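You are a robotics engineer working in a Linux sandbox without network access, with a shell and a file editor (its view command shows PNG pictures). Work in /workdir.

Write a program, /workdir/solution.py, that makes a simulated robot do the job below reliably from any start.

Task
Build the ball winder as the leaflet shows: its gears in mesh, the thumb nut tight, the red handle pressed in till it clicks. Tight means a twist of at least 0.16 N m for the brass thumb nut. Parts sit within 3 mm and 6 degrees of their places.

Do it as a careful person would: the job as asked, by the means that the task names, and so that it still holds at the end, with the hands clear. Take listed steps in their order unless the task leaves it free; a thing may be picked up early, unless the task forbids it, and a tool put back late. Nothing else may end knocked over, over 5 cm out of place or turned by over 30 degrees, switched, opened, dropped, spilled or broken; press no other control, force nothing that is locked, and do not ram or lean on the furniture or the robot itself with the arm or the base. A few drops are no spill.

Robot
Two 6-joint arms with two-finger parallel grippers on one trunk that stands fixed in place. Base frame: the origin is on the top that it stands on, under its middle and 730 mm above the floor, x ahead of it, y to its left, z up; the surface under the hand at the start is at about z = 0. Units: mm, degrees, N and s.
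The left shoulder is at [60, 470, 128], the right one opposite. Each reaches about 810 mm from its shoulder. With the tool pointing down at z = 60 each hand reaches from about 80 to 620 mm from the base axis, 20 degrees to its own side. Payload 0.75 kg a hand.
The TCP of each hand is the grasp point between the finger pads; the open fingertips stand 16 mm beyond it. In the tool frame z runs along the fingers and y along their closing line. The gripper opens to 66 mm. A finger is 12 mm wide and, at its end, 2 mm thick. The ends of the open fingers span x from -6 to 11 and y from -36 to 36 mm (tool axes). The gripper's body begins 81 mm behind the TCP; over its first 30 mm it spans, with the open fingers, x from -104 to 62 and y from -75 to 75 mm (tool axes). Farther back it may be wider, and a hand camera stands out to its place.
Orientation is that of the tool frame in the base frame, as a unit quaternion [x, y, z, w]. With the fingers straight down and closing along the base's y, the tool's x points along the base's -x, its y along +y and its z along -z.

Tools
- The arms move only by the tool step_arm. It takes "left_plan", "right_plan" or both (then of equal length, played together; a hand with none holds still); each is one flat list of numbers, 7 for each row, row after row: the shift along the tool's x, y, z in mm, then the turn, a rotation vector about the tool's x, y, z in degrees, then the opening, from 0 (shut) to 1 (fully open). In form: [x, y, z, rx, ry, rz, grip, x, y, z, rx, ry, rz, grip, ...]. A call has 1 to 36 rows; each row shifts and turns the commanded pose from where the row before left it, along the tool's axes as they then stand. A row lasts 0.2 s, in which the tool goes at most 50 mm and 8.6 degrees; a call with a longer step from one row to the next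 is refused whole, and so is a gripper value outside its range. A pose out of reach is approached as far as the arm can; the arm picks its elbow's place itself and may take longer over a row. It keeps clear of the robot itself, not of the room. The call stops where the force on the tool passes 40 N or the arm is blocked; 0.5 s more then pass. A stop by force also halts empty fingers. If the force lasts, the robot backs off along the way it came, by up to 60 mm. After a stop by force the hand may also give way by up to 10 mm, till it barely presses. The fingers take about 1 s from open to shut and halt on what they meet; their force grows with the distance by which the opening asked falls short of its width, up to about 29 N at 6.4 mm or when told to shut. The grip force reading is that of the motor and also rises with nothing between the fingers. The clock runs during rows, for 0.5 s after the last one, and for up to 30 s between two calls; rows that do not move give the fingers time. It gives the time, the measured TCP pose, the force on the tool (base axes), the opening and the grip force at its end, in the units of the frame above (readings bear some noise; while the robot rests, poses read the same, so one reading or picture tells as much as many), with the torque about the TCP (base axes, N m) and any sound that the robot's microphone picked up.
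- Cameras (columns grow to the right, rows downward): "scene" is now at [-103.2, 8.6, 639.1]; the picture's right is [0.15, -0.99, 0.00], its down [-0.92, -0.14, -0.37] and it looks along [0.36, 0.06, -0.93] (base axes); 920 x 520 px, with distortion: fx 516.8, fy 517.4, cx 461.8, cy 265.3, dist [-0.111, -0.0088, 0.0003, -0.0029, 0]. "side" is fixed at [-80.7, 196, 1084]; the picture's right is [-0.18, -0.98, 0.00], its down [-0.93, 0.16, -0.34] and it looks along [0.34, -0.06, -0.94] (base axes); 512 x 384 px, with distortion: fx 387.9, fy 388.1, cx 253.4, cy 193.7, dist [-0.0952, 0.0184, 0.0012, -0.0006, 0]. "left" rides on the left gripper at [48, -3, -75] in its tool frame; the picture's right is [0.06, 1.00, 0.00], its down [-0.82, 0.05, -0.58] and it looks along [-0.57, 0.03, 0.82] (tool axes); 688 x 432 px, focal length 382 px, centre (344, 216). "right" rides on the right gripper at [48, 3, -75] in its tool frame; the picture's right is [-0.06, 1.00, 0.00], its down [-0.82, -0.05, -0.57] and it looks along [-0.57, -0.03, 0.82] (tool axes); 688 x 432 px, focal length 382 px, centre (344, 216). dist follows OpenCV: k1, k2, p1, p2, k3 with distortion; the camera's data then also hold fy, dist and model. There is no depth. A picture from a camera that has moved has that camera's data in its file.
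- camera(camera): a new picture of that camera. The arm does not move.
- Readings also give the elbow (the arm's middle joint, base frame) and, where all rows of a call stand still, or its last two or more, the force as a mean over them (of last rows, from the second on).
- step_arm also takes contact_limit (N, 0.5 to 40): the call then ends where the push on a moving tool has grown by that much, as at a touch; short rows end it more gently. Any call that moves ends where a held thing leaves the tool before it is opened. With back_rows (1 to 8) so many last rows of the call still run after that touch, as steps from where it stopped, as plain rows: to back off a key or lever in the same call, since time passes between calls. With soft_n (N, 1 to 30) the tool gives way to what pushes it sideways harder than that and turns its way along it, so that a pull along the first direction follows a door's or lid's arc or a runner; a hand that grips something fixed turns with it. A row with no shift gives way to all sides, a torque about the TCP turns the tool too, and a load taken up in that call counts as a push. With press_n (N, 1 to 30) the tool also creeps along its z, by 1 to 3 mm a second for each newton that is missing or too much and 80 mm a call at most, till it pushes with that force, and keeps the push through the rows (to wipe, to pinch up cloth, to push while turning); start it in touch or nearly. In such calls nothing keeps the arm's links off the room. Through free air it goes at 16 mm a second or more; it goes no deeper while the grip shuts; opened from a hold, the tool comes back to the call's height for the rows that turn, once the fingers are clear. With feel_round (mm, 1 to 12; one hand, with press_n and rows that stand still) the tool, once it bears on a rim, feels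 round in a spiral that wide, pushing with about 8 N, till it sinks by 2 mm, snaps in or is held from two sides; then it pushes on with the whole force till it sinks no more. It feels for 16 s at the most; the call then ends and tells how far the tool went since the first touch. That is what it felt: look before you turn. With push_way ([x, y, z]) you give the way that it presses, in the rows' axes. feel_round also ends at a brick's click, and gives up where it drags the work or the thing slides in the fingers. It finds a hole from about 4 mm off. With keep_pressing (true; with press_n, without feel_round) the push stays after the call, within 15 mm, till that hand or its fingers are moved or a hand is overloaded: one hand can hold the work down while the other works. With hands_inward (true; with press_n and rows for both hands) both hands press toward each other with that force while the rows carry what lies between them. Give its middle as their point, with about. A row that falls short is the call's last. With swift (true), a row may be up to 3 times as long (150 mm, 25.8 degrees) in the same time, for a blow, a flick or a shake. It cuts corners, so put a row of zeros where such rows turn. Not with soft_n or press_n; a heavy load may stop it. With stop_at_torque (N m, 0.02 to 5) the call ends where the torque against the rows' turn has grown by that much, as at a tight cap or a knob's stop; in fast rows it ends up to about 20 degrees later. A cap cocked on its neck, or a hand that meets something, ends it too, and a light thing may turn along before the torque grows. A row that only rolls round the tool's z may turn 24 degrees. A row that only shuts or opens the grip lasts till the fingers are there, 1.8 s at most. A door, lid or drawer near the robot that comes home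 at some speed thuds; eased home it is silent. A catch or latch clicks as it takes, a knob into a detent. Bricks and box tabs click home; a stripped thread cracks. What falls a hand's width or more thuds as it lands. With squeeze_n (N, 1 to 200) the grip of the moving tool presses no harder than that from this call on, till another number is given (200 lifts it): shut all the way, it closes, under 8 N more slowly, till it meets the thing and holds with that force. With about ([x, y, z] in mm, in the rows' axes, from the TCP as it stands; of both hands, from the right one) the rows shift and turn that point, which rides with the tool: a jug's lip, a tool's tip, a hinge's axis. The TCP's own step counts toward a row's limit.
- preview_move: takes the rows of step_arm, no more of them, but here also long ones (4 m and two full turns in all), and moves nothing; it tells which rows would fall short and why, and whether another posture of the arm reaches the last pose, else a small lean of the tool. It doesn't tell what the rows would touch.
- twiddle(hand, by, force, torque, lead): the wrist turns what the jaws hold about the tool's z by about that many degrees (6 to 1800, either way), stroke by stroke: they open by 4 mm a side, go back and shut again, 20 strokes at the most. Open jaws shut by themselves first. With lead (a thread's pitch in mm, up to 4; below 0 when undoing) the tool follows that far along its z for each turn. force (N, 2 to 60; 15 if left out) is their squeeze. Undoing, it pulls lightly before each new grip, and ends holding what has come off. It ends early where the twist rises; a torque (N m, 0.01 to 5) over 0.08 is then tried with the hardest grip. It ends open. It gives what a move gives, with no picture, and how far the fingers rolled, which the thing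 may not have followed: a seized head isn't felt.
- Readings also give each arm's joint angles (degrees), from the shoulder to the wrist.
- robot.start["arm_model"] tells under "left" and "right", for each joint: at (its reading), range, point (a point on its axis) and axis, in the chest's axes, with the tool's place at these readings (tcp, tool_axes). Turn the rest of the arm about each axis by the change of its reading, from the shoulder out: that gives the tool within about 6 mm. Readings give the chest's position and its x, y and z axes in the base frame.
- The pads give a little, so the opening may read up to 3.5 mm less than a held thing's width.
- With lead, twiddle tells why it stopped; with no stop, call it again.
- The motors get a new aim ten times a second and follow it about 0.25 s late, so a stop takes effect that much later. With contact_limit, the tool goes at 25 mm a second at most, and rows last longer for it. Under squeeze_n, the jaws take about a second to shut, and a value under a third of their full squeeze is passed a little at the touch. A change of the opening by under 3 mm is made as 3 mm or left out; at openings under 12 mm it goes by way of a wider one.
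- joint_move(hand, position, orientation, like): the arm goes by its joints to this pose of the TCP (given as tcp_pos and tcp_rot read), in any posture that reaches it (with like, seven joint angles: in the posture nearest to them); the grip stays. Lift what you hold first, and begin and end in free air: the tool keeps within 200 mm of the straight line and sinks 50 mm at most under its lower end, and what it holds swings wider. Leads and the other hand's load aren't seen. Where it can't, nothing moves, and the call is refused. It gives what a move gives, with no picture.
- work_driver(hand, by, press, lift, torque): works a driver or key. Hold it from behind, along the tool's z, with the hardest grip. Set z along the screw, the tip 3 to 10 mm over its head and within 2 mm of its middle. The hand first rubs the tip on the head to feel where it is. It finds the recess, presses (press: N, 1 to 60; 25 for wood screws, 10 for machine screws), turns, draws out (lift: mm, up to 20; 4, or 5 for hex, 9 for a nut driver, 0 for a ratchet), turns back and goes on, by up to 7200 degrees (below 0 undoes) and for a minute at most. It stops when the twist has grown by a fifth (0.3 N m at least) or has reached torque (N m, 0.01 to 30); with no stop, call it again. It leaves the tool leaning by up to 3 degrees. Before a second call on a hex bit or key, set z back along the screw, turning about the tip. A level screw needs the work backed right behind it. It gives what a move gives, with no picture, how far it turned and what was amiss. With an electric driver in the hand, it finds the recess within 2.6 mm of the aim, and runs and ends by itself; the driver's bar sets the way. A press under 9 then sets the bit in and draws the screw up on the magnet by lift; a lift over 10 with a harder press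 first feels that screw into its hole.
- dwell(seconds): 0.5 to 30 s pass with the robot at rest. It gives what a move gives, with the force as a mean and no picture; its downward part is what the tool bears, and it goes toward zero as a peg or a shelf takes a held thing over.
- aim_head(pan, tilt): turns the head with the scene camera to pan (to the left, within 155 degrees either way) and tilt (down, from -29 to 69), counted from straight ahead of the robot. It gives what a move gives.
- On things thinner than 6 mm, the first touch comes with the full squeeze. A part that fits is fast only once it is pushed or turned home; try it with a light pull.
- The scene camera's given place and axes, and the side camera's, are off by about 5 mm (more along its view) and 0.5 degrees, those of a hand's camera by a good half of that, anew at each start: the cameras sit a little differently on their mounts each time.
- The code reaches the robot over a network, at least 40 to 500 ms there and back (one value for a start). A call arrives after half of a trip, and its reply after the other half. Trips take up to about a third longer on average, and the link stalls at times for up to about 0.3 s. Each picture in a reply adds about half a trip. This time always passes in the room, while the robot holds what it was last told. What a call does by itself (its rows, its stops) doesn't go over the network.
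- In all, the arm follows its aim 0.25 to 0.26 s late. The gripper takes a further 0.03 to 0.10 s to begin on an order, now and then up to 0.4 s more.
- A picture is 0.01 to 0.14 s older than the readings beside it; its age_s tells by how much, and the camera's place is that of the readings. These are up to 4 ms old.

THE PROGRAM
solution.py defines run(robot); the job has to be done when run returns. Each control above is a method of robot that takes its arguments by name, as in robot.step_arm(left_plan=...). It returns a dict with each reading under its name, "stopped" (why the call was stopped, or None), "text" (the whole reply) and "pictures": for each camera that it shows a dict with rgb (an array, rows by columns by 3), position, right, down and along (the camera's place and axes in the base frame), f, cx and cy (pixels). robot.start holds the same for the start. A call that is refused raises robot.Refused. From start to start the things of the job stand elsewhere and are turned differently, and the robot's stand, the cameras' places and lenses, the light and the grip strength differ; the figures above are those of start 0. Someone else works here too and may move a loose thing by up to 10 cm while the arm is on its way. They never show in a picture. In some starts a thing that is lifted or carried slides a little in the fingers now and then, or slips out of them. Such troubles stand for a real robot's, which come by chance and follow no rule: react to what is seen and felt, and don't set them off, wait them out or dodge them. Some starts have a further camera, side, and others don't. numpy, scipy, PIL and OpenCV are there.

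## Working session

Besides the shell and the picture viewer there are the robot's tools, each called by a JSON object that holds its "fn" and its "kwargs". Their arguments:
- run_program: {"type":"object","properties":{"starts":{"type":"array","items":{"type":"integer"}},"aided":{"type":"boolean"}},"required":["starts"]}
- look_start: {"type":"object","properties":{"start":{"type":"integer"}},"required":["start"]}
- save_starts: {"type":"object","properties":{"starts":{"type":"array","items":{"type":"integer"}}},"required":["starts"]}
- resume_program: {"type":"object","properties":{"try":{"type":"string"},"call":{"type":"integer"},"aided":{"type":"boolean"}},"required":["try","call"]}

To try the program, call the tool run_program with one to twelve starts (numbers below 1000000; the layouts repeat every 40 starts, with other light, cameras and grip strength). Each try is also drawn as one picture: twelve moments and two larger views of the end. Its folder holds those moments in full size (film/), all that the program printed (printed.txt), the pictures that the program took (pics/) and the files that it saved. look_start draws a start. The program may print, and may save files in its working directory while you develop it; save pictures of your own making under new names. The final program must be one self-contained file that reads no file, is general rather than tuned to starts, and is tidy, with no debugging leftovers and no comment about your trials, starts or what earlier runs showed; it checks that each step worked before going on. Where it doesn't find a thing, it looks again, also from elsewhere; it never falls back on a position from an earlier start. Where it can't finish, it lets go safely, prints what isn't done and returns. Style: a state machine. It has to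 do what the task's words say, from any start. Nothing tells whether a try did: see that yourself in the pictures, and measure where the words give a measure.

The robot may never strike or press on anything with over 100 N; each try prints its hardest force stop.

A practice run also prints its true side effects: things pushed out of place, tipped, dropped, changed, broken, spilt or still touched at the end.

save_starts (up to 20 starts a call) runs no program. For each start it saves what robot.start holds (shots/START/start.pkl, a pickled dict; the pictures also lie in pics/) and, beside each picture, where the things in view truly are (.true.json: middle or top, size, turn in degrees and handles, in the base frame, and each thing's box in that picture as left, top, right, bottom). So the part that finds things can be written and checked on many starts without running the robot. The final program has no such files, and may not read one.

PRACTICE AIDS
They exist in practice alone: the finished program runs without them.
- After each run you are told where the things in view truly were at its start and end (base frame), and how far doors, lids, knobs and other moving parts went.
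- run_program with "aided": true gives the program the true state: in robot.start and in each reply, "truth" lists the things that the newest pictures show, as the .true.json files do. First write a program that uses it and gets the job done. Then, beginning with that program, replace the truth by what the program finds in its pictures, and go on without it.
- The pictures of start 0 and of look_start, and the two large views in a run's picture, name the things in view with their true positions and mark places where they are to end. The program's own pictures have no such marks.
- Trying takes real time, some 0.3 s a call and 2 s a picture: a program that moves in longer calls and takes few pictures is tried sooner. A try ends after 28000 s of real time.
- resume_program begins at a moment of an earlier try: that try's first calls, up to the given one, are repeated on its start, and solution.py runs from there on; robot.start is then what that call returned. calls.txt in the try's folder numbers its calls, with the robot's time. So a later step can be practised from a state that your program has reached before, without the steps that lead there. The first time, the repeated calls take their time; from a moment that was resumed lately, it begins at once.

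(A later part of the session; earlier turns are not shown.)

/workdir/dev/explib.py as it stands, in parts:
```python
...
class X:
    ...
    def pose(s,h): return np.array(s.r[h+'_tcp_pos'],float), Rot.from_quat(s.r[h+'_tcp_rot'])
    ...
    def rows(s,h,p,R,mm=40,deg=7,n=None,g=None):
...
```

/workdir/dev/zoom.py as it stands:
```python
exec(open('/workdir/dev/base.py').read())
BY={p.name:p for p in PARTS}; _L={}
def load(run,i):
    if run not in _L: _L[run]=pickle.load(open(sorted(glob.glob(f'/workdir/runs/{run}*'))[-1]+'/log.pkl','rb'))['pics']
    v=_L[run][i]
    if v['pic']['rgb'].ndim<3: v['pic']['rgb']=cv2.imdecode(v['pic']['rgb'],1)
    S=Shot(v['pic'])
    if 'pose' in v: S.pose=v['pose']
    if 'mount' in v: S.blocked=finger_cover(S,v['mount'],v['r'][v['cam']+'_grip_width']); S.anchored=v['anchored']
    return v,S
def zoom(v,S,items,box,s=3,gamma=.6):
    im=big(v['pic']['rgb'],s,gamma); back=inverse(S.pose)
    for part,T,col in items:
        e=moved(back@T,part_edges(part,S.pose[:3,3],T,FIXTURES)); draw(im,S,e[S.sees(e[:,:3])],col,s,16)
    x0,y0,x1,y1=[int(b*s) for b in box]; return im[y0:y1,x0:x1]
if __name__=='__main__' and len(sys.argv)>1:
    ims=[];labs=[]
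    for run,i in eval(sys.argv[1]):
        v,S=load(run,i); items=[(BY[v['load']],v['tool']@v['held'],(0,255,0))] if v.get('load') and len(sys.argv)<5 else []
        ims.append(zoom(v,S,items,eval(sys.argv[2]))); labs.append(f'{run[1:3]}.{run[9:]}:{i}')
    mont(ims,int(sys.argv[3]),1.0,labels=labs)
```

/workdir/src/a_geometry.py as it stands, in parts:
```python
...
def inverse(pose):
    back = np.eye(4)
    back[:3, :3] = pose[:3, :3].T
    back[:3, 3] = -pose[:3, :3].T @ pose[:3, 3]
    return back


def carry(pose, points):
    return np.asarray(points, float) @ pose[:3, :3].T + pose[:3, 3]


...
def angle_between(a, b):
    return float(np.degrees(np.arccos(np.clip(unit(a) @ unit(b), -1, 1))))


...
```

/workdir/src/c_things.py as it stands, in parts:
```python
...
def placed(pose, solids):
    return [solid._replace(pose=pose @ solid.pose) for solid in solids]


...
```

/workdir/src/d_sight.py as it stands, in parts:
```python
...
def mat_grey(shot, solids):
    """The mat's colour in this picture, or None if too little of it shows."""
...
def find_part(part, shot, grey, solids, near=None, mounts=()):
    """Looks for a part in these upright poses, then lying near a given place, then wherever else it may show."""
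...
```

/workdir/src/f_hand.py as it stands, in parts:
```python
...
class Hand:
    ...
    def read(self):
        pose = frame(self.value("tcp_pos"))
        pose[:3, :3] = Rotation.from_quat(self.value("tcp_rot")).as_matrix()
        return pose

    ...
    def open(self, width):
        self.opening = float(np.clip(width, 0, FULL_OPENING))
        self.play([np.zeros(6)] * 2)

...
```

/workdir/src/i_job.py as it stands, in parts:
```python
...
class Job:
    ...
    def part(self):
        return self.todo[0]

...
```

{"fn": "run_program", "kwargs": {"starts": [0,1,2,3,4,7,15,100,103,85], "aided": true}}

```text
start 0: the program ran to its end; ended at 376 s after 163 calls; force stops 0; side effects: none; picture: runs/026_start0/film.png
truly, at the start (base frame, mm): small gear middle [258.0, -145.0, 20.0], turned 78.0 degrees; yarn spindle middle [124.0, 282.0, 67.0], turned 71.0 degrees; crank wheel middle [150.0, -205.0, 24.0], turned -90.0 degrees; yarn guide middle [250.0, 270.0, 63.0], turned -90.0 degrees; brass thumb nut middle [234.0, -64.0, 16.0], turned -77.0 degrees; crank handle middle [203.0, 212.0, 17.0], turned 112.0 degrees; ball winder leaflet middle [460.0, 300.0, 133.0], turned -90.0 degrees; red jumper middle [466.0, -107.0, 24.0], its own corners (two of the hem, then the upper outer ends) [[479.0, -11.0, 5.0], [554.0, -193.0, 3.0], [491.0, -150.0, 8.0], [411.0, -112.0, 3.0]], the middle of its top edge [532.0, -83.0, 1.0], 20% lying open
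truly, at the end (base frame, mm): small gear middle [160.0, 9.0, 59.0], turned 81.0 degrees; yarn spindle middle [136.0, 126.0, 95.0], turned 68.0 degrees; crank wheel middle [142.0, -149.0, 43.0], turned -89.0 degrees; yarn guide middle [262.0, 262.0, 34.0], turned -108.0 degrees; brass thumb nut middle [179.0, -93.0, 44.0], turned 125.0 degrees; crank handle middle [65.0, 36.0, 13.0], turned -20.0 degrees; ball winder base middle [145.0, 25.0, 49.0], turned -90.0 degrees; winder project board middle [190.0, 20.0, 14.0], turned -90.0 degrees; ball winder leaflet middle [460.0, 300.0, 133.0], turned -90.0 degrees; red jumper middle [466.0, -107.0, 24.0], its own corners (two of the hem, then the upper outer ends) [[479.0, -11.0, 5.0], [554.0, -193.0, 3.0], [491.0, -150.0, 8.0], [411.0, -112.0, 3.0]], the middle of its top edge [532.0, -83.0, 1.0], 20% lying open

start 1: the program ran to its end; ended at 400 s after 165 calls; force stops 0; side effects: none; picture: runs/026_start1/film.png
truly, at the start (base frame, mm): small gear middle [304.0, 139.0, 20.0], turned 75.0 degrees; yarn spindle middle [95.0, 272.0, 67.0], turned 62.0 degrees; crank wheel middle [268.0, -224.0, 24.0], turned -1.0 degrees; yarn guide middle [250.0, 270.0, 63.0], turned -90.0 degrees; brass thumb nut middle [101.0, -180.0, 16.0], turned 133.0 degrees; crank handle middle [243.0, -42.0, 17.0], turned -115.0 degrees; winder project board middle [190.0, 20.0, 14.0], turned -90.0 degrees; ball winder base middle [145.0, 25.0, 49.0], turned -90.0 degrees; red jumper middle [466.0, -107.0, 24.0], its own corners (two of the hem, then the upper outer ends) [[479.0, -11.0, 5.0], [554.0, -193.0, 3.0], [491.0, -150.0, 8.0], [411.0, -113.0, 3.0]], the middle of its top edge [532.0, -83.0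, 1.0], 20% lying open; ball winder leaflet middle [482.0, 289.0, 133.0], turned -86.0 degrees
truly, at the end (base frame, mm): small gear middle [252.0, 103.0, 20.0], turned 68.0 degrees; yarn spindle middle [145.0, 190.0, 57.0], turned -63.0 degrees; crank wheel middle [214.0, -160.0, 39.0], turned -2.0 degrees; yarn guide middle [171.0, 203.0, 16.0], turned -49.0 degrees; brass thumb nut middle [137.0, -132.0, 23.0], turned 105.0 degrees; crank handle middle [112.0, -24.0, 45.0], turned 116.0 degrees; ball winder base middle [145.0, 25.0, 49.0], turned -90.0 degrees; winder project board middle [190.0, 20.0, 14.0], turned -90.0 degrees; ball winder leaflet middle [482.0, 289.0, 133.0], turned -86.0 degrees

start 2: the program ran to its end; ended at 445 s after 180 calls; force stops 0; side effects: none; picture: runs/026_start2/film.png
truly, at the start (base frame, mm): small gear middle [292.0, 200.0, 20.0], turned -24.0 degrees; yarn spindle middle [79.0, 249.0, 67.0], turned -134.0 degrees; crank wheel middle [259.0, -220.0, 24.0], turned -2.0 degrees; yarn guide middle [250.0, 270.0, 63.0], turned -90.0 degrees; brass thumb nut middle [254.0, 58.0, 16.0], turned -114.0 degrees; crank handle middle [305.0, -58.0, 15.0], turned -3.0 degrees; ball winder leaflet middle [464.0, 241.0, 133.0], turned -85.0 degrees; red jumper middle [466.0, -107.0, 24.0], its own corners (two of the hem, then the upper outer ends) [[479.0, -11.0, 5.0], [554.0, -193.0, 3.0], [491.0, -150.0, 8.0], [411.0, -112.0, 3.0]], the middle of its top edge [532.0, -83.0, 1.0], 20% lying open; winder project board middle [190.0, 20.0, 14.0], turned -90.0 degrees; ball winder base middle [145.0, 25.0, 49.0], turned -90.0 degrees
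truly, at the end (base frame, mm): small gear middle [267.0, 127.0, 20.0], turned -148.0 degrees; yarn spindle middle [113.0, 189.0, 57.0], turned 172.0 degrees; crank wheel middle [210.0, -158.0, 39.0], turned -3.0 degrees; yarn guide middle [183.0, 179.0, 37.0], turned -119.0 degrees; brass thumb nut middle [236.0, -12.0, 16.0], turned -142.0 degrees; crank handle middle [145.0, -17.0, 45.0], turned 59.0 degrees; ball winder base middle [145.0, 25.0, 49.0], turned -90.0 degrees; winder project board middle [190.0, 20.0, 14.0], turned -90.0 degrees; ball winder leaflet middle [464.0, 241.0, 133.0], turned -85.0 degrees

start 3: the program ran to its end; ended at 386 s after 173 calls; force stops 0; side effects: none; picture: runs/026_start3/film.png
truly, at the start (base frame, mm): small gear middle [279.0, 64.0, 20.0], turned 100.0 degrees; yarn spindle middle [123.0, 243.0, 67.0], turned -112.0 degrees; crank wheel middle [217.0, -206.0, 24.0], turned 115.0 degrees; yarn guide middle [250.0, 270.0, 63.0], turned -90.0 degrees; brass thumb nut middle [282.0, -63.0, 16.0], turned 162.0 degrees; crank handle middle [185.0, 330.0, 13.0], turned 136.0 degrees; ball winder leaflet middle [490.0, 241.0, 133.0], turned -78.0 degrees; winder project board middle [190.0, 20.0, 14.0], turned -90.0 degrees; ball winder base middle [145.0, 25.0, 49.0], turned -90.0 degrees; red jumper middle [466.0, -107.0, 24.0], its own corners (two of the hem, then the upper outer ends) [[479.0, -11.0, 5.0], [554.0, -193.0, 3.0], [491.0, -150.0, 8.0], [411.0, -112.0, 3.0]], the middle of its top edge [532.0, -83.0, 1.0], 20% lying open
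truly, at the end (base frame, mm): small gear middle [178.0, 26.0, 49.0], turned 94.0 degrees; yarn spindle middle [112.0, 195.0, 57.0], turned 168.0 degrees; crank wheel middle [169.0, -139.0, 43.0], turned 93.0 degrees; yarn guide middle [206.0, 177.0, 16.0], turned -145.0 degrees; brass thumb nut middle [233.0, -59.0, 16.0], turned 170.0 degrees; crank handle middle [53.0, 302.0, 8.0], turned 27.0 degrees; ball winder base middle [145.0, 25.0, 49.0], turned -90.0 degrees; winder project board middle [190.0, 20.0, 14.0], turned -90.0 degrees; ball winder leaflet middle [490.0, 241.0, 133.0], turned -78.0 degrees

start 4: the program ran to its end; ended at 315 s after 164 calls; force stops 0; side effects: bw spindle on the floor; picture: runs/026_start4/film.png
truly, at the start (base frame, mm): small gear middle [296.0, -136.0, 20.0], turned -143.0 degrees; yarn spindle middle [109.0, 270.0, 67.0], turned 165.0 degrees; crank wheel middle [80.0, -212.0, 24.0], turned 131.0 degrees; yarn guide middle [250.0, 270.0, 63.0], turned -90.0 degrees; brass thumb nut middle [259.0, 149.0, 16.0], turned 53.0 degrees; crank handle middle [336.0, 170.0, 8.0], turned 168.0 degrees; ball winder leaflet middle [474.0, 226.0, 133.0], turned -92.0 degrees; winder project board middle [190.0, 20.0, 14.0], turned -90.0 degrees; red jumper middle [466.0, -107.0, 24.0], its own corners (two of the hem, then the upper outer ends) [[479.0, -11.0, 5.0], [554.0, -193.0, 3.0], [491.0, -150.0, 8.0], [411.0, -113.0, 3.0]], the middle of its top edge [532.0, -83.0, 1.0], 20% lying open; ball winder base middle [145.0, 25.0, 49.0], turned -90.0 degrees
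truly, at the end (base frame, mm): small gear middle [179.0, 9.0, 48.0], turned -142.0 degrees; yarn spindle middle [144.0, 450.0, -695.0], turned -36.0 degrees; crank wheel middle [145.0, -50.0, 62.0], turned 134.0 degrees; yarn guide middle [206.0, 217.0, 16.0], turned -130.0 degrees; brass thumb nut middle [229.0, 100.0, 16.0], turned 47.0 degrees; crank handle middle [60.0, -44.0, 8.0], turned 16.0 degrees; ball winder leaflet middle [474.0, 226.0, 133.0], turned -92.0 degrees

start 7: the program ran to its end; ended at 436 s after 169 calls; force stops 0; side effects: none; picture: runs/026_start7/film.png
truly, at the start (base frame, mm): small gear middle [272.0, 138.0, 20.0], turned -132.0 degrees; yarn spindle middle [117.0, 314.0, 67.0], turned 12.0 degrees; crank wheel middle [277.0, -138.0, 24.0], turned 85.0 degrees; yarn guide middle [250.0, 270.0, 63.0], turned -90.0 degrees; brass thumb nut middle [238.0, -7.0, 16.0], turned -45.0 degrees; crank handle middle [284.0, 223.0, 17.0], turned -86.0 degrees; ball winder leaflet middle [467.0, 259.0, 133.0], turned -80.0 degrees; red jumper middle [466.0, -107.0, 24.0], its own corners (two of the hem, then the upper outer ends) [[479.0, -11.0, 5.0], [554.0, -193.0, 3.0], [491.0, -150.0, 8.0], [411.0, -112.0, 3.0]], the middle of its top edge [532.0, -83.0, 1.0], 20% lying open; winder project board middle [190.0, 20.0, 14.0], turned -90.0 degrees; ball winder base middle [145.0, 25.0, 49.0], turned -90.0 degrees
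truly, at the end (base frame, mm): small gear middle [172.0, 42.0, 49.0], turned -144.0 degrees; yarn spindle middle [254.0, 124.0, 56.0], turned 136.0 degrees; crank wheel middle [216.0, -89.0, 48.0], turned 86.0 degrees; yarn guide middle [157.0, 189.0, 16.0], turned -71.0 degrees; brass thumb nut middle [236.0, -15.0, 16.0], turned -91.0 degrees; crank handle middle [225.0, 64.0, 17.0], turned -168.0 degrees; winder project board middle [190.0, 20.0, 14.0], turned -90.0 degrees; ball winder base middle [145.0, 25.0, 49.0], turned -90.0 degrees; ball winder leaflet middle [467.0, 259.0, 133.0], turned -80.0 degrees; red jumper middle [466.0, -107.0, 24.0], its own corners (two of the hem, then the upper outer ends) [[479.0, -11.0, 5.0], [554.0, -193.0, 3.0], [491.0, -150.0, 8.0], [411.0, -112.0, 3.0]], the middle of its top edge [532.0, -83.0, 1.0], 20% lying open

start 15: the program ran to its end; ended at 403 s after 177 calls; force stops 0; side effects: none; picture: runs/026_start15/film.png
truly, at the start (base frame, mm): small gear middle [297.0, 111.0, 20.0], turned -28.0 degrees; yarn spindle middle [95.0, 311.0, 67.0], turned -118.0 degrees; crank wheel middle [65.0, -220.0, 23.0], turned -54.0 degrees; yarn guide middle [250.0, 270.0, 63.0], turned -90.0 degrees; brass thumb nut middle [312.0, -164.0, 12.0], turned -82.0 degrees; crank handle middle [288.0, 234.0, 17.0], turned -2.0 degrees; winder project board middle [190.0, 20.0, 14.0], turned -90.0 degrees; ball winder base middle [145.0, 25.0, 49.0], turned -90.0 degrees; red jumper middle [466.0, -107.0, 24.0], its own corners (two of the hem, then the upper outer ends) [[479.0, -11.0, 5.0], [554.0, -193.0, 3.0], [491.0, -150.0, 8.0], [411.0, -112.0, 3.0]], the middle of its top edge [532.0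, -83.0, 1.0], 20% lying open; ball winder leaflet middle [480.0, 297.0, 133.0], turned -95.0 degrees
truly, at the end (base frame, mm): small gear middle [186.0, 48.0, 48.0], turned -31.0 degrees; yarn spindle middle [137.0, 145.0, 95.0], turned -120.0 degrees; crank wheel middle [114.0, -135.0, 44.0], turned -51.0 degrees; yarn guide middle [206.0, 183.0, 31.0], turned 138.0 degrees; brass thumb nut middle [167.0, -58.0, 44.0], turned -130.0 degrees; crank handle middle [261.0, 104.0, 17.0], turned -179.0 degrees; ball winder base middle [145.0, 25.0, 49.0], turned -90.0 degrees; winder project board middle [190.0, 20.0, 14.0], turned -90.0 degrees; ball winder leaflet middle [480.0, 297.0, 133.0], turned -95.0 degrees

start 100: the program ran to its end; ended at 451 s after 164 calls; force stops 0; side effects: none; picture: runs/026_start100/film.png
truly, at the start (base frame, mm): small gear middle [269.0, 102.0, 20.0], turned -179.0 degrees; yarn spindle middle [108.0, 292.0, 67.0], turned 88.0 degrees; crank wheel middle [137.0, -219.0, 24.0], turned 169.0 degrees; yarn guide middle [250.0, 270.0, 63.0], turned -90.0 degrees; brass thumb nut middle [290.0, -61.0, 16.0], turned 110.0 degrees; crank handle middle [246.0, 3.0, 17.0], turned -80.0 degrees; red jumper middle [466.0, -107.0, 24.0], its own corners (two of the hem, then the upper outer ends) [[479.0, -11.0, 5.0], [554.0, -193.0, 3.0], [491.0, -150.0, 8.0], [411.0, -113.0, 3.0]], the middle of its top edge [532.0, -83.0, 1.0], 20% lying open; ball winder leaflet middle [451.0, 292.0, 133.0], turned -93.0 degrees; winder project board middle [190.0, 20.0, 14.0], turned -90.0 degrees; ball winder base middle [145.0, 25.0, 49.0], turned -90.0 degrees
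truly, at the end (base frame, mm): small gear middle [164.0, 46.0, 58.0], turned -177.0 degrees; yarn spindle middle [160.0, 197.0, 57.0], turned -118.0 degrees; crank wheel middle [148.0, -163.0, 39.0], turned 168.0 degrees; yarn guide middle [171.0, 202.0, 16.0], turned 109.0 degrees; brass thumb nut middle [201.0, -39.0, 44.0], turned 105.0 degrees; crank handle middle [114.0, -19.0, 45.0], turned -1.0 degrees; ball winder base middle [145.0, 25.0, 49.0], turned -90.0 degrees; winder project board middle [190.0, 20.0, 14.0], turned -90.0 degrees; ball winder leaflet middle [451.0, 292.0, 133.0], turned -93.0 degrees

start 103: the program ran to its end; ended at 324 s after 169 calls; force stops 0; side effects: none; picture: runs/026_start103/film.png
truly, at the start (base frame, mm): small gear middle [274.0, -92.0, 20.0], turned 85.0 degrees; yarn spindle middle [122.0, 252.0, 67.0], turned -113.0 degrees; crank wheel middle [183.0, -215.0, 24.0], turned -13.0 degrees; yarn guide middle [250.0, 270.0, 63.0], turned -90.0 degrees; brass thumb nut middle [248.0, 4.0, 16.0], turned 155.0 degrees; crank handle middle [258.0, 160.0, 17.0], turned -159.0 degrees; winder project board middle [190.0, 20.0, 14.0], turned -90.0 degrees; ball winder base middle [145.0, 25.0, 49.0], turned -90.0 degrees; red jumper middle [466.0, -107.0, 24.0], its own corners (two of the hem, then the upper outer ends) [[479.0, -11.0, 5.0], [554.0, -193.0, 3.0], [491.0, -150.0, 8.0], [411.0, -113.0, 3.0]], the middle of its top edge [532.0, -83.0, 1.0], 20% lying open; ball winder leaflet middle [472.0, 288.0, 133.0], turned -85.0 degrees
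truly, at the end (base frame, mm): small gear middle [269.0, -102.0, 20.0], turned 84.0 degrees; yarn spindle middle [125.0, 152.0, 95.0], turned -117.0 degrees; crank wheel middle [167.0, -144.0, 42.0], turned -13.0 degrees; yarn guide middle [194.0, 119.0, 44.0], turned 80.0 degrees; brass thumb nut middle [249.0, -51.0, 16.0], turned -159.0 degrees; crank handle middle [135.0, -38.0, 45.0], turned -78.0 degrees; ball winder base middle [145.0, 25.0, 49.0], turned -90.0 degrees; winder project board middle [190.0, 20.0, 14.0], turned -90.0 degrees; ball winder leaflet middle [472.0, 288.0, 133.0], turned -85.0 degrees

start 85: the program ran to its end; ended at 405 s after 173 calls; force stops 0; side effects: none; picture: runs/026_start85/film.png
truly, at the start (base frame, mm): small gear middle [303.0, 27.0, 20.0], turned 20.0 degrees; yarn spindle middle [165.0, 292.0, 67.0], turned -124.0 degrees; crank wheel middle [150.0, -205.0, 24.0], turned -90.0 degrees; yarn guide middle [250.0, 270.0, 63.0], turned -90.0 degrees; brass thumb nut middle [294.0, 170.0, 16.0], turned -140.0 degrees; crank handle middle [240.0, -51.0, 17.0], turned -100.0 degrees; red jumper middle [466.0, -107.0, 24.0], its own corners (two of the hem, then the upper outer ends) [[479.0, -11.0, 5.0], [554.0, -193.0, 3.0], [491.0, -150.0, 8.0], [411.0, -112.0, 3.0]], the middle of its top edge [532.0, -83.0, 1.0], 20% lying open; ball winder leaflet middle [486.0, 276.0, 133.0], turned -97.0 degrees; winder project board middle [190.0, 20.0, 14.0], turned -90.0 degrees; ball winder base middle [145.0, 25.0, 49.0], turned -90.0 degrees
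truly, at the end (base frame, mm): small gear middle [234.0, 27.0, 20.0], turned 23.0 degrees; yarn spindle middle [189.0, 341.0, 40.0], turned 105.0 degrees; crank wheel middle [154.0, -156.0, 40.0], turned -91.0 degrees; yarn guide middle [121.0, 213.0, 16.0], turned -105.0 degrees; brass thumb nut middle [242.0, -24.0, 16.0], turned -107.0 degrees; crank handle middle [124.0, -35.0, 45.0], turned 102.0 degrees; ball winder leaflet middle [486.0, 276.0, 133.0], turned -97.0 degrees; ball winder base middle [145.0, 25.0, 49.0], turned -90.0 degrees; winder project board middle [190.0, 20.0, 14.0], turned -90.0 degrees
```

```bash
cd /workdir && cat > dev/t_drop.py <<'P'
# t_drop.py head|hand parts [shard] : find_part against the truth of the drop set
import sys; _a=sys.argv; sys.argv=sys.argv[:1]
exec(open('/workdir/dev/zoom.py').read()); sys.argv=_a
cv2.setNumThreads(1)
MID={'yarn guide':52.3}
def cases(kind,parts,runs=('026',)):
    for d in sorted(sum([glob.glob(f'/workdir/runs/{r}*') for r in runs],[])):
        run=os.path.basename(d); 
        if run not in _L: _L[run]=pickle.load(open(d+'/log.pkl','rb'))['pics']
        for i,v in enumerate(_L[run]):
            if v.get('tag',('',))[0]==kind and 'true' in v and v['tag'][1][:2] in parts: yield run,i
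def judge(part,pose,v):
    if pose is None: return 999,999
    c=carry(inverse(v['kit']),v['true']['centre']); m=carry(pose,MID.get(part.name,part.height/2)*UP)
    return np.linalg.norm(c-m),angle_between(pose[:3,2],UP)-v['true']['tilt']
def others(v,part): return [s for n,T in v['poses'].items() if n!=part.name for s in placed(T,BY[n].solids)]
if __name__=='__main__' and len(sys.argv)>2:
    kind=sys.argv[1]; rng=np.random.default_rng(0); rows={}; good=n=0; t0=time.time()
    for run,i in cases(kind,sys.argv[2].split(',')):
        v,S=load(run,i); part=BY[v['tag'][1]]
        if 'pose' not in v: continue
        sol=FIXTURES+others(v,part); grey=mat_grey(S,sol)
        if grey is None: grey=np.full(3,4.6)
        c=carry(inverse(v['kit']),v['true']['centre'])
        s=find_part(part,S,grey,sol,None if kind=='head' else c+rng.normal(size=3)*4)
        e,dt=judge(part,s.pose,v); ok=e<7 and abs(dt)<12; good+=ok; n+=1
        rows.setdefault(part.name,[]).append(f"{run[9:]}:{i} t{v['true']['tilt']} q{s.quality:.2f}"+('' if ok else f' **e{e:.0f}/{dt:.0f}**'))
    for k,r in rows.items(): print(k,'|',' | '.join(r))
    print('good',good,'of',n,'%.1f s each'%((time.time()-t0)/max(n,1)))
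P
(python3 dev/t_drop.py head sm,sp,th > /tmp/a.txt 2>&1 & python3 dev/t_drop.py head cr,ha,ya > /tmp/b.txt 2>&1; wait); cat /tmp/a.txt /tmp/b.txt
```

```text
small gear | 0:11 t31 q0.43 **e14/124** | 0:12 t31 q0.43 **e15/125** | 1:11 t0 q0.78 | 1:12 t0 q0.77 | 100:11 t24 q0.38 | 100:12 t24 q0.38 | 103:11 t0 q0.76 | 103:12 t0 q0.76 | 15:11 t0 q0.77 **e13/0** | 15:12 t0 q0.77 **e13/0** | 2:11 t180 q0.61 **e9/-4** | 2:12 t180 q0.61 **e9/-3** | 3:11 t2 q0.74 | 3:12 t2 q0.74 | 4:11 t0 q0.76 | 4:12 t0 q0.77 | 7:11 t2 q0.69 **e7/-2** | 7:12 t2 q0.72 **e7/-2** | 85:11 t0 q0.74 **e11/0** | 85:12 t0 q0.74 **e11/0**
thumb nut | 0:32 t180 q0.70 **e8/-180** | 0:33 t180 q0.76 **e8/-180** | 1:32 t90 q0.53 | 1:33 t90 q0.53 **e4/-46** | 100:32 t0 q0.85 | 100:33 t0 q0.80 | 103:32 t0 q0.89 | 103:33 t0 q0.90 | 15:32 t180 q0.64 **e14/-180** | 15:33 t180 q0.71 **e14/-180** | 2:28 t180 q0.83 **e7/-180** | 2:29 t180 q0.84 **e7/-180** | 3:32 t0 q0.89 | 3:33 t0 q0.83 | 4:32 t0 q0.90 **e7/0** | 4:33 t0 q0.92 **e7/0** | 7:32 t0 q0.87 | 7:33 t0 q0.94 | 85:28 t0 q0.91 **e11/0** | 85:29 t0 q0.88 **e11/0**
spindle | 0:55 t0 q0.67 | 0:56 t0 q0.69 | 1:55 t125 q0.45 **e13/-3** | 1:56 t125 q0.46 **e11/-3** | 100:55 t126 q0.30 **e50/-73** | 100:56 t126 q0.27 **e213/-77** | 103:57 t0 q0.73 | 103:58 t0 q0.73 | 15:57 t0 q0.70 **e12/0** | 15:58 t0 q0.70 **e12/0** | 2:57 t126 q0.26 **e305/-126** | 2:58 t126 q0.30 **e331/-126** | 3:57 t126 q0.27 **e25/-118** | 3:58 t126 q0.29 **e18/-126** | 4:55 t107 q0.31 **e838/-54** | 4:56 t107 q0.28 **e834/-58** | 7:57 t124 q0.32 **e20/-81** | 7:58 t124 q0.22 **e158/-77** | 85:57 t113 q0.26 **e246/-63** | 85:58 t113 q0.27 **e247/-62**
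good 23 of 60 6.2 s each
yarn guide | 0:24 t89 q0.36 **e135/3** | 0:25 t89 q0.34 **e194/-89** | 1:20 t70 q0.55 **e19/15** | 1:21 t70 q0.50 **e20/15** | 100:20 t90 q0.40 **e77/9** | 100:21 t90 q0.37 **e76/7** | 103:24 t90 q0.76 | 103:25 t90 q0.34 **e116/13** | 15:20 t68 q0.28 **e202/-68** | 15:21 t68 q0.28 **e291/-68** | 2:20 t62 q0.34 **e94/41** | 2:21 t62 q0.36 **e100/29** | 3:20 t90 q0.44 **e78/-0** | 3:21 t90 q0.44 **e78/-0** | 4:24 t70 q0.47 **e71/28** | 4:25 t70 q0.38 **e70/36** | 7:20 t90 q0.39 **e89/14** | 7:21 t90 q0.44 **e87/14** | 85:20 t90 q0.36 **e86/-4** | 85:21 t90 q0.40 **e124/-90**
handle | 0:41 t96 q0.75 **e9/-11** | 0:42 t96 q0.76 **e8/-9** | 1:41 t86 q0.92 | 1:42 t86 q0.84 | 100:41 t86 q0.91 | 100:42 t86 q0.93 | 103:41 t86 q0.93 | 103:42 t86 q0.91 | 15:41 t86 q0.88 **e13/3** | 15:42 t86 q0.88 **e14/1** | 2:41 t86 q0.86 **e8/-6** | 2:42 t86 q0.87 **e7/-6** | 3:41 t86 q0.86 **e7/-6** | 3:42 t86 q0.88 | 4:41 t86 q0.74 | 4:42 t86 q0.74 | 7:41 t86 q0.94 | 7:42 t86 q0.88 | 85:41 t86 q0.93 **e10/-5** | 85:42 t86 q0.94 **e10/-5**
crank wheel | 0:47 t22 q0.67 | 0:48 t22 q0.67 | 1:47 t16 q0.61 | 1:48 t16 q0.61 | 100:47 t16 q0.62 | 100:48 t16 q0.63 | 103:49 t20 q0.64 | 103:50 t20 q0.63 | 15:49 t24 q0.62 **e13/-0** | 15:50 t24 q0.64 **e13/-1** | 2:49 t17 q0.62 **e7/-0** | 2:50 t17 q0.59 **e8/-0** | 3:49 t22 q0.64 | 3:50 t22 q0.62 | 4:47 t2 q0.80 **e10/-1** | 4:48 t2 q0.79 **e10/-1** | 7:49 t28 q0.62 **e8/-0** | 7:50 t28 q0.61 **e9/-0** | 85:49 t17 q0.65 **e12/0** | 85:50 t17 q0.63 **e12/-0**
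good 22 of 60 9.5 s each
```

```bash
cd /workdir && ls && ls src dev && wc -l src/* && cat src/0_head.py src/a_geometry.py src/b_edges.py
```

```text
__pycache__
dev
pics
runs
shots
solution.py
src
start0
view
dev:
__pycache__
an_col.py
an_drift.py
an_fr.py
an_fr2.py
an_fr3.py
an_hyst.py
an_leaf.py
an_reach.py
an_reach2.py
an_tau.py
an_tau2.py
an_tau3.py
base.py
build.sh
cal_finger.py
cal_kit.py
cal_lathe.py
cal_prof.py
cal_ring.py
calls.py
collect.py
crop.py
dbg.py
ed.py
explib.py
kin.py
kit.pkl
lay.py
mont.py
mounts.pkl
off.py
show.py
src_016
src_019
src_024
sum.sh
t1.py
t2.py
t3.py
t4.py
t5.py
t6.py
t7.py
t_drop.py
t_flip.py
t_j3.py
t_loop.py
t_plan.py
t_scene.py
t_slide.py
tr.sh
zoom.py

src:
0_head.py
a_geometry.py
b_edges.py
c_things.py
d_sight.py
e_arm.py
f_hand.py
g_bench.py
h_plans.py
i_job.py
   18 src/0_head.py
   79 src/a_geometry.py
  217 src/b_edges.py
  175 src/c_things.py
  268 src/d_sight.py
  104 src/e_arm.py
  249 src/f_hand.py
   98 src/g_bench.py
  245 src/h_plans.py
  545 src/i_job.py
 1998 total
"""Builds the ball winder: gear, spindle, crank wheel, thumb nut, handle and yarn guide.

Lengths are in mm and angles in degrees. Poses are 4 x 4 matrices in the kit's frame, whose
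origin lies on the table under the middle of the winder's base, with y along the base.
"""
from collections import namedtuple
from contextlib import suppress
from functools import cached_property
from itertools import product

import cv2
import numpy as np
from scipy.linalg import block_diag
from scipy.spatial.transform import Rotation

UP = np.array([0.0, 0.0, 1.0])
FULL_OPENING = 66.0
TIGHT_TWIST = 0.16
# ---------------------------------------------------------------- poses

def unit(v):
    v = np.asarray(v, float)
    return v / np.maximum(np.linalg.norm(v, axis=-1, keepdims=True), 1e-12)


def frame(shift=(0, 0, 0), turn=(0, 0, 0)):
    """A 4 x 4 pose from a shift in mm and a rotation vector in degrees."""
    pose = np.eye(4)
    pose[:3, :3] = cv2.Rodrigues(np.radians(np.asarray(turn, float)))[0]
    pose[:3, 3] = shift
    return pose


def inverse(pose):
    back = np.eye(4)
    back[:3, :3] = pose[:3, :3].T
    back[:3, 3] = -pose[:3, :3].T @ pose[:3, 3]
    return back


def carry(pose, points):
    return np.asarray(points, float) @ pose[:3, :3].T + pose[:3, 3]


def turn_of(pose):
    return Rotation.from_matrix(pose[:3, :3]).as_rotvec(degrees=True)


def twist_of(pose):
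    return np.r_[pose[:3, 3], turn_of(pose)]


def nudged(pose, twist):
    """The pose shifted and turned along its own axes."""
    return pose @ frame(twist[:3], twist[3:])


def shifted(pose, shift):
    """The pose shifted along the outer axes."""
    return frame(shift) @ pose


def raised(pose, level):
    """The pose lifted to a level, if it lies below that."""
    return shifted(pose, max(level - pose[2, 3], 0) * UP)


def backed(pose, distance):
    """The pose drawn back along its own z."""
    return pose @ frame(-distance * UP)


def wrap(angle, period=360.0):
    return (angle + period / 2) % period - period / 2


def bearing(v):
    return float(np.degrees(np.arctan2(v[1], v[0])))


def heading(angle):
    return np.array([np.cos(np.radians(angle)), np.sin(np.radians(angle)), 0.0])


def angle_between(a, b):
    return float(np.degrees(np.arccos(np.clip(unit(a) @ unit(b), -1, 1))))


def swing(a, b):
    """The shortest turn that takes direction a to direction b."""
    return frame(turn=unit(np.cross(a, b)) * angle_between(a, b))


def hand_pose(place, yaw, tilt=0.0, roll=0.0):
    """Fingers down, the hand camera looking towards yaw; tilt lifts its view."""
    return (frame(place, (0, 0, yaw)) @ frame(turn=(0, -tilt, 0))
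            @ frame(turn=(roll, 0, 0)) @ np.diag([-1.0, 1, -1, 1]))
# ---------------------------------------------------------------- outlines
# An outline is an array with a row for each sample of an edge: its point, its
# direction, the way out of the face, and the face's colour against what is
# beside it (all zero: any contrast will do).

ANY = (0.0, 0.0, 0.0)
DARK = (-0.58, -0.58, -0.58)
LIGHT = (0.58, 0.58, 0.58)
WARM = (0.62, 0.15, -0.77)
TEAL = (-0.82, 0.38, 0.44)
RED = (0.82, -0.41, -0.41)
ORANGE = (0.72, -0.05, -0.69)
WHITE = (0.1, 0.4, 0.9)


def samples(points, along, out, tone):
    return np.hstack([np.broadcast_to(np.asarray(column, float), np.shape(points))
                      for column in (points, along, out, tone)])


def line(a, b, out, tone, step=4.0):
    a, b = np.asarray(a, float), np.asarray(b, float)
    count = max(int(np.linalg.norm(b - a) / step), 1)
    share = (np.arange(count)[:, None] + 0.5) / count
    return samples(a + share * (b - a), unit(b - a), out, tone)


def ring(centre, radius, tone, count=24):
    angle = np.arange(count) * 2 * np.pi / count
    out = np.c_[np.cos(angle), np.sin(angle), 0 * angle]
    return samples(np.asarray(centre, float) + radius * out, np.cross(UP, out), out, tone)


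def rectangle(half_x, half_y, z, tone, step=4.0):
    corners = np.array([[half_x, half_y, z], [-half_x, half_y, z],
                        [-half_x, -half_y, z], [half_x, -half_y, z]])
    return np.vstack([line(a, b, unit(np.cross(b - a, UP)), tone, step)
                      for a, b in zip(corners, np.roll(corners, -1, 0))])


def flanks(eye, low, high, tone, step=3.0, axis=(0.0, 0.0)):
    """The two outlines of a cone from low to high, each (radius, z), seen from eye."""
    (r0, z0), (r1, z1) = low, high
    foot = np.array([axis[0], axis[1], 0.0])
    eye = eye - foot
    radius = r0 + (r1 - r0) * (eye[2] - z0) / (z1 - z0)
    distance = np.hypot(eye[0], eye[1])
    if abs(radius) > 0.9 * distance:
        return np.zeros((0, 12))
    spread = np.degrees(np.arccos(radius / distance))
    outs = [heading(bearing(eye) + side * spread) for side in (-1, 1)]
    return np.vstack([line(foot + r0 * out + z0 * UP, foot + r1 * out + z1 * UP, out, tone, step)
                      for out in outs])


def moved(pose, outline):
    turned = outline[:, :9].reshape(-1, 3, 3) @ pose[:3, :3].T
    turned[:, 0] += pose[:3, 3]
    return np.hstack([turned.reshape(-1, 9), outline[:, 9:]])


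class Shot:
    """A picture with its lens; `blocked` marks the pixels that the fingers cover."""

    def __init__(self, picture):
        self.rgb = cv2.GaussianBlur(picture["rgb"].astype(np.float32), (0, 0), 0.7)
        self.height, self.width = self.rgb.shape[:2]
        self.focal = np.array([picture["f"], picture.get("fy", picture["f"])], float)
        self.centre = np.array([picture["cx"], picture["cy"]], float) - 0.5
        self.dist = np.asarray(picture.get("dist", np.zeros(5)), float)
        u, _, v = np.linalg.svd(np.c_[picture["right"], picture["down"], picture["along"]])
        self.pose = frame(picture["position"])
        self.pose[:3, :3] = u @ v
        self.blocked = np.zeros((self.height, self.width), np.uint8)
        self.anchored = False

    def project(self, points):
        """Pixels of points given in the camera's own frame."""
        flat = points[..., :2] / np.maximum(points[..., 2:], 5.0)
        if self.dist.any():
            k1, k2, p1, p2, k3 = self.dist
            x, y = flat[..., 0], flat[..., 1]
            r2 = np.minimum(x * x + y * y, 1.6)
            gain = 1 + r2 * (k1 + r2 * (k2 + r2 * k3))
            flat = np.stack([x * gain + 2 * p1 * x * y + p2 * (r2 + 2 * x * x),
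                             y * gain + p1 * (r2 + 2 * y * y) + 2 * p2 * x * y], -1)
        return flat * self.focal + self.centre

    def pixels(self, points):
        return self.project(carry(inverse(self.pose), points))

    def rays(self, pixels):
        flat = (np.asarray(pixels, float).reshape(-1, 1, 2) - self.centre) / self.focal
        flat = cv2.undistortPoints(flat, np.eye(3), self.dist).reshape(-1, 2)
        return np.c_[flat, np.ones(len(flat))] @ self.pose[:3, :3].T

    def on_level(self, pixels, z):
        rays, eye = self.rays(pixels), self.pose[:3, 3]
        return eye + rays * ((z - eye[2]) / np.minimum(rays[:, 2], -0.05))[:, None]

    def sees(self, points, margin=3):
        u, v = np.round(self.project(points)).astype(int).T
        seen = ((points[:, 2] > 20) & (u >= margin) & (u < self.width - margin)
                & (v >= margin) & (v < self.height - margin))
        seen[seen] = self.blocked[v[seen], u[seen]] == 0
        return seen

    def colours(self, pixels):
        grid = pixels.reshape(len(pixels), -1, 2).astype(np.float32)
        found = cv2.remap(self.rgb, grid, None, cv2.INTER_LINEAR, borderMode=cv2.BORDER_REPLICATE)
        return found.reshape(pixels.shape[:-1] + (3,))

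    def across(self, outline):
        """Pixels of an outline (camera frame), with the normals that point out of its faces."""
        at = self.project(outline[:, :3])
        along = unit(self.project(outline[:, :3] + 0.1 * outline[:, 3:6]) - at)
        out = self.project(outline[:, :3] + 0.1 * outline[:, 6:9]) - at
        normal = np.c_[along[:, 1], -along[:, 0]]
        return at, normal * np.where(np.sum(normal * out, 1) < 0, -1, 1)[:, None]

    def contrast(self, outline, reach):
        """How well each offset along the normals shows the edge, and the colour steps there."""
        at, normal = self.across(outline)
        steps = np.arange(-reach - 2, reach + 3)[None, :, None]
        track = at[:, None] + steps * normal[:, None]
        side = np.c_[-normal[:, 1], normal[:, 0]][:, None]
        colour = sum(self.colours(track + k * side) for k in (-1.3, 0, 1.3)) / 3
        level = np.log(colour + 10)
        rise = level[:, :-2] - level[:, 2:]
        tone = outline[:, None, 9:]
        score = np.where(tone.any(2), np.sum(rise * tone, 2), 0.6 * np.linalg.norm(rise, axis=2))
        return at, normal, score, colour[:, :-2] - colour[:, 2:]

    def seek(self, outline, reach):
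        """For each sample: the nearest edge's pixel, the normal, and how clear it is (0 to 1)."""
        at, normal, score, steps = self.contrast(outline, reach)
        rows = np.arange(len(at))
        offsets = np.arange(-reach, reach + 1)
        peaks = (score[:, 1:-1] >= score[:, :-2]) & (score[:, 1:-1] >= score[:, 2:])
        best = np.argmax(score[:, 1:-1] * peaks * np.exp(-0.5 * (offsets / (0.7 * reach)) ** 2), 1) + 1
        clear = np.clip((score[rows, best] - 0.025) / 0.06, 0, 1) * peaks[rows, best - 1]
        slope = np.sum(steps * unit(steps[rows, best])[:, None], 2)
        near = np.clip(best[:, None] + np.arange(-1, 2), 1, 2 * reach + 1)
        best = near[rows, np.argmax(slope[rows[:, None], near], 1)]
        before, top, after = (slope[rows, best + k] for k in (-1, 0, 1))
        fine = np.clip(0.5 * (after - before) / np.maximum(2 * top - before - after, 1e-3), -0.7, 0.7)
        return at + (best - reach - 1 + fine)[:, None] * normal, normal, clear

    def best_shift(self, outline, reach):
        """The shift in pixels that lays an outline best on the picture's edges, and its score."""
        outline = outline[::1 + len(outline) // 150]
        at, normal = self.across(outline)
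        offsets = np.arange(-reach, reach + 1, 1 + reach // 12)
        u = np.clip(np.round(at[:, :1]).astype(int) + offsets, 0, self.width - 1)
        v = np.clip(np.round(at[:, 1:]).astype(int) + offsets, 0, self.height - 1)
        slope = self.slope[v[:, :, None], u[:, None, :]]
        weights = (-outline[:, 9:, None] * normal[:, None, :]).reshape(-1, 6).astype(np.float32)
        votes = np.tanh(np.einsum("nvuk,nk->nvu", slope, weights) / 0.1).mean(0)
        votes = votes * (1 - 0.05 * (offsets[:, None] ** 2 + offsets ** 2) / reach ** 2)
        row, column = np.unravel_index(np.argmax(votes), votes.shape)
        return np.array([offsets[column], offsets[row]], float), float(votes[row, column])

    @cached_property
    def slope(self):
        level = cv2.GaussianBlur(np.log(self.rgb + 10), (0, 0), 1.5)
        slope = np.stack([cv2.Sobel(level, cv2.CV_32F, 1, 0), cv2.Sobel(level, cv2.CV_32F, 0, 1)], -1) / 4
        slope[self.blocked > 0] = 0
        return slope.reshape(self.height, self.width, 6)


def slopes(function, x, step=0.05):
    """A function's value at x and its Jacobian."""
    value = function(x)
    return value, np.stack([(function(x + step * e) - value) / step for e in np.eye(len(x))], -1)


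Fit = namedtuple("Fit", "x covariance support count evidence")


def fit_outlines(views, covariance, reaches=(8, 5, 3, 2), search=0):
    """Finds the parameters x (zero before, with this covariance) that lay outlines on edges.

    A view is (shot, place, outline): place(x) is a thing's pose in the camera's frame, and
    outline(pose) gives its unhidden samples. With search, each view is first slid over the picture.
    """
    prior = np.linalg.inv(covariance)
    x = np.zeros(len(prior))
    for reach in ([0] if search else []) + list(reaches):
        rows, misses, clears = [], [], []
        for shot, place, outline in views:
            pose = place(x)
            own = outline(pose)
            own = own[shot.sees(carry(pose, own[:, :3]))]
            if len(own) < 4:
                continue
            at, jacobian = slopes(lambda y: shot.project(carry(place(y), own[:, :3])), x)
            if reach:
                target, normal, clear = shot.seek(moved(pose, own), reach)
                rows.append(np.einsum("ni,nik->nk", normal, jacobian))
                misses.append(np.sum((target - at) * normal, 1))
                clears.append(clear)
            else:
                shift, _ = shot.best_shift(moved(pose, own), search)
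                rows.append(jacobian.reshape(-1, len(x)))
                misses.append(np.tile(shift, len(own)))
                clears.append(np.full(2 * len(own), 1.0 / len(own)))
        if not rows:
            return Fit(x, np.asarray(covariance), 0.0, 0, np.zeros_like(prior))
        rows, misses, clears = np.vstack(rows), np.concatenate(misses), np.concatenate(clears)
        step = np.zeros(len(x))
        for scale in (max(reach, 1) * np.array([1.0, 0.6, 0.4, 0.3, 0.25]) if reach else [1e3]):
            weight = clears / (1 + ((misses - rows @ step) / scale) ** 2) ** 2 / max(reach / 3, 1) ** 2
            evidence = rows.T @ (rows * weight[:, None])
            step = np.linalg.solve(evidence + prior, rows.T @ (weight * misses) - prior @ x)
        x = x + step
    count = float(np.sum(clears * (np.abs(misses - rows @ step) < 1.0)))
    return Fit(x, np.linalg.inv(evidence + prior), count / len(clears), count, evidence)
```

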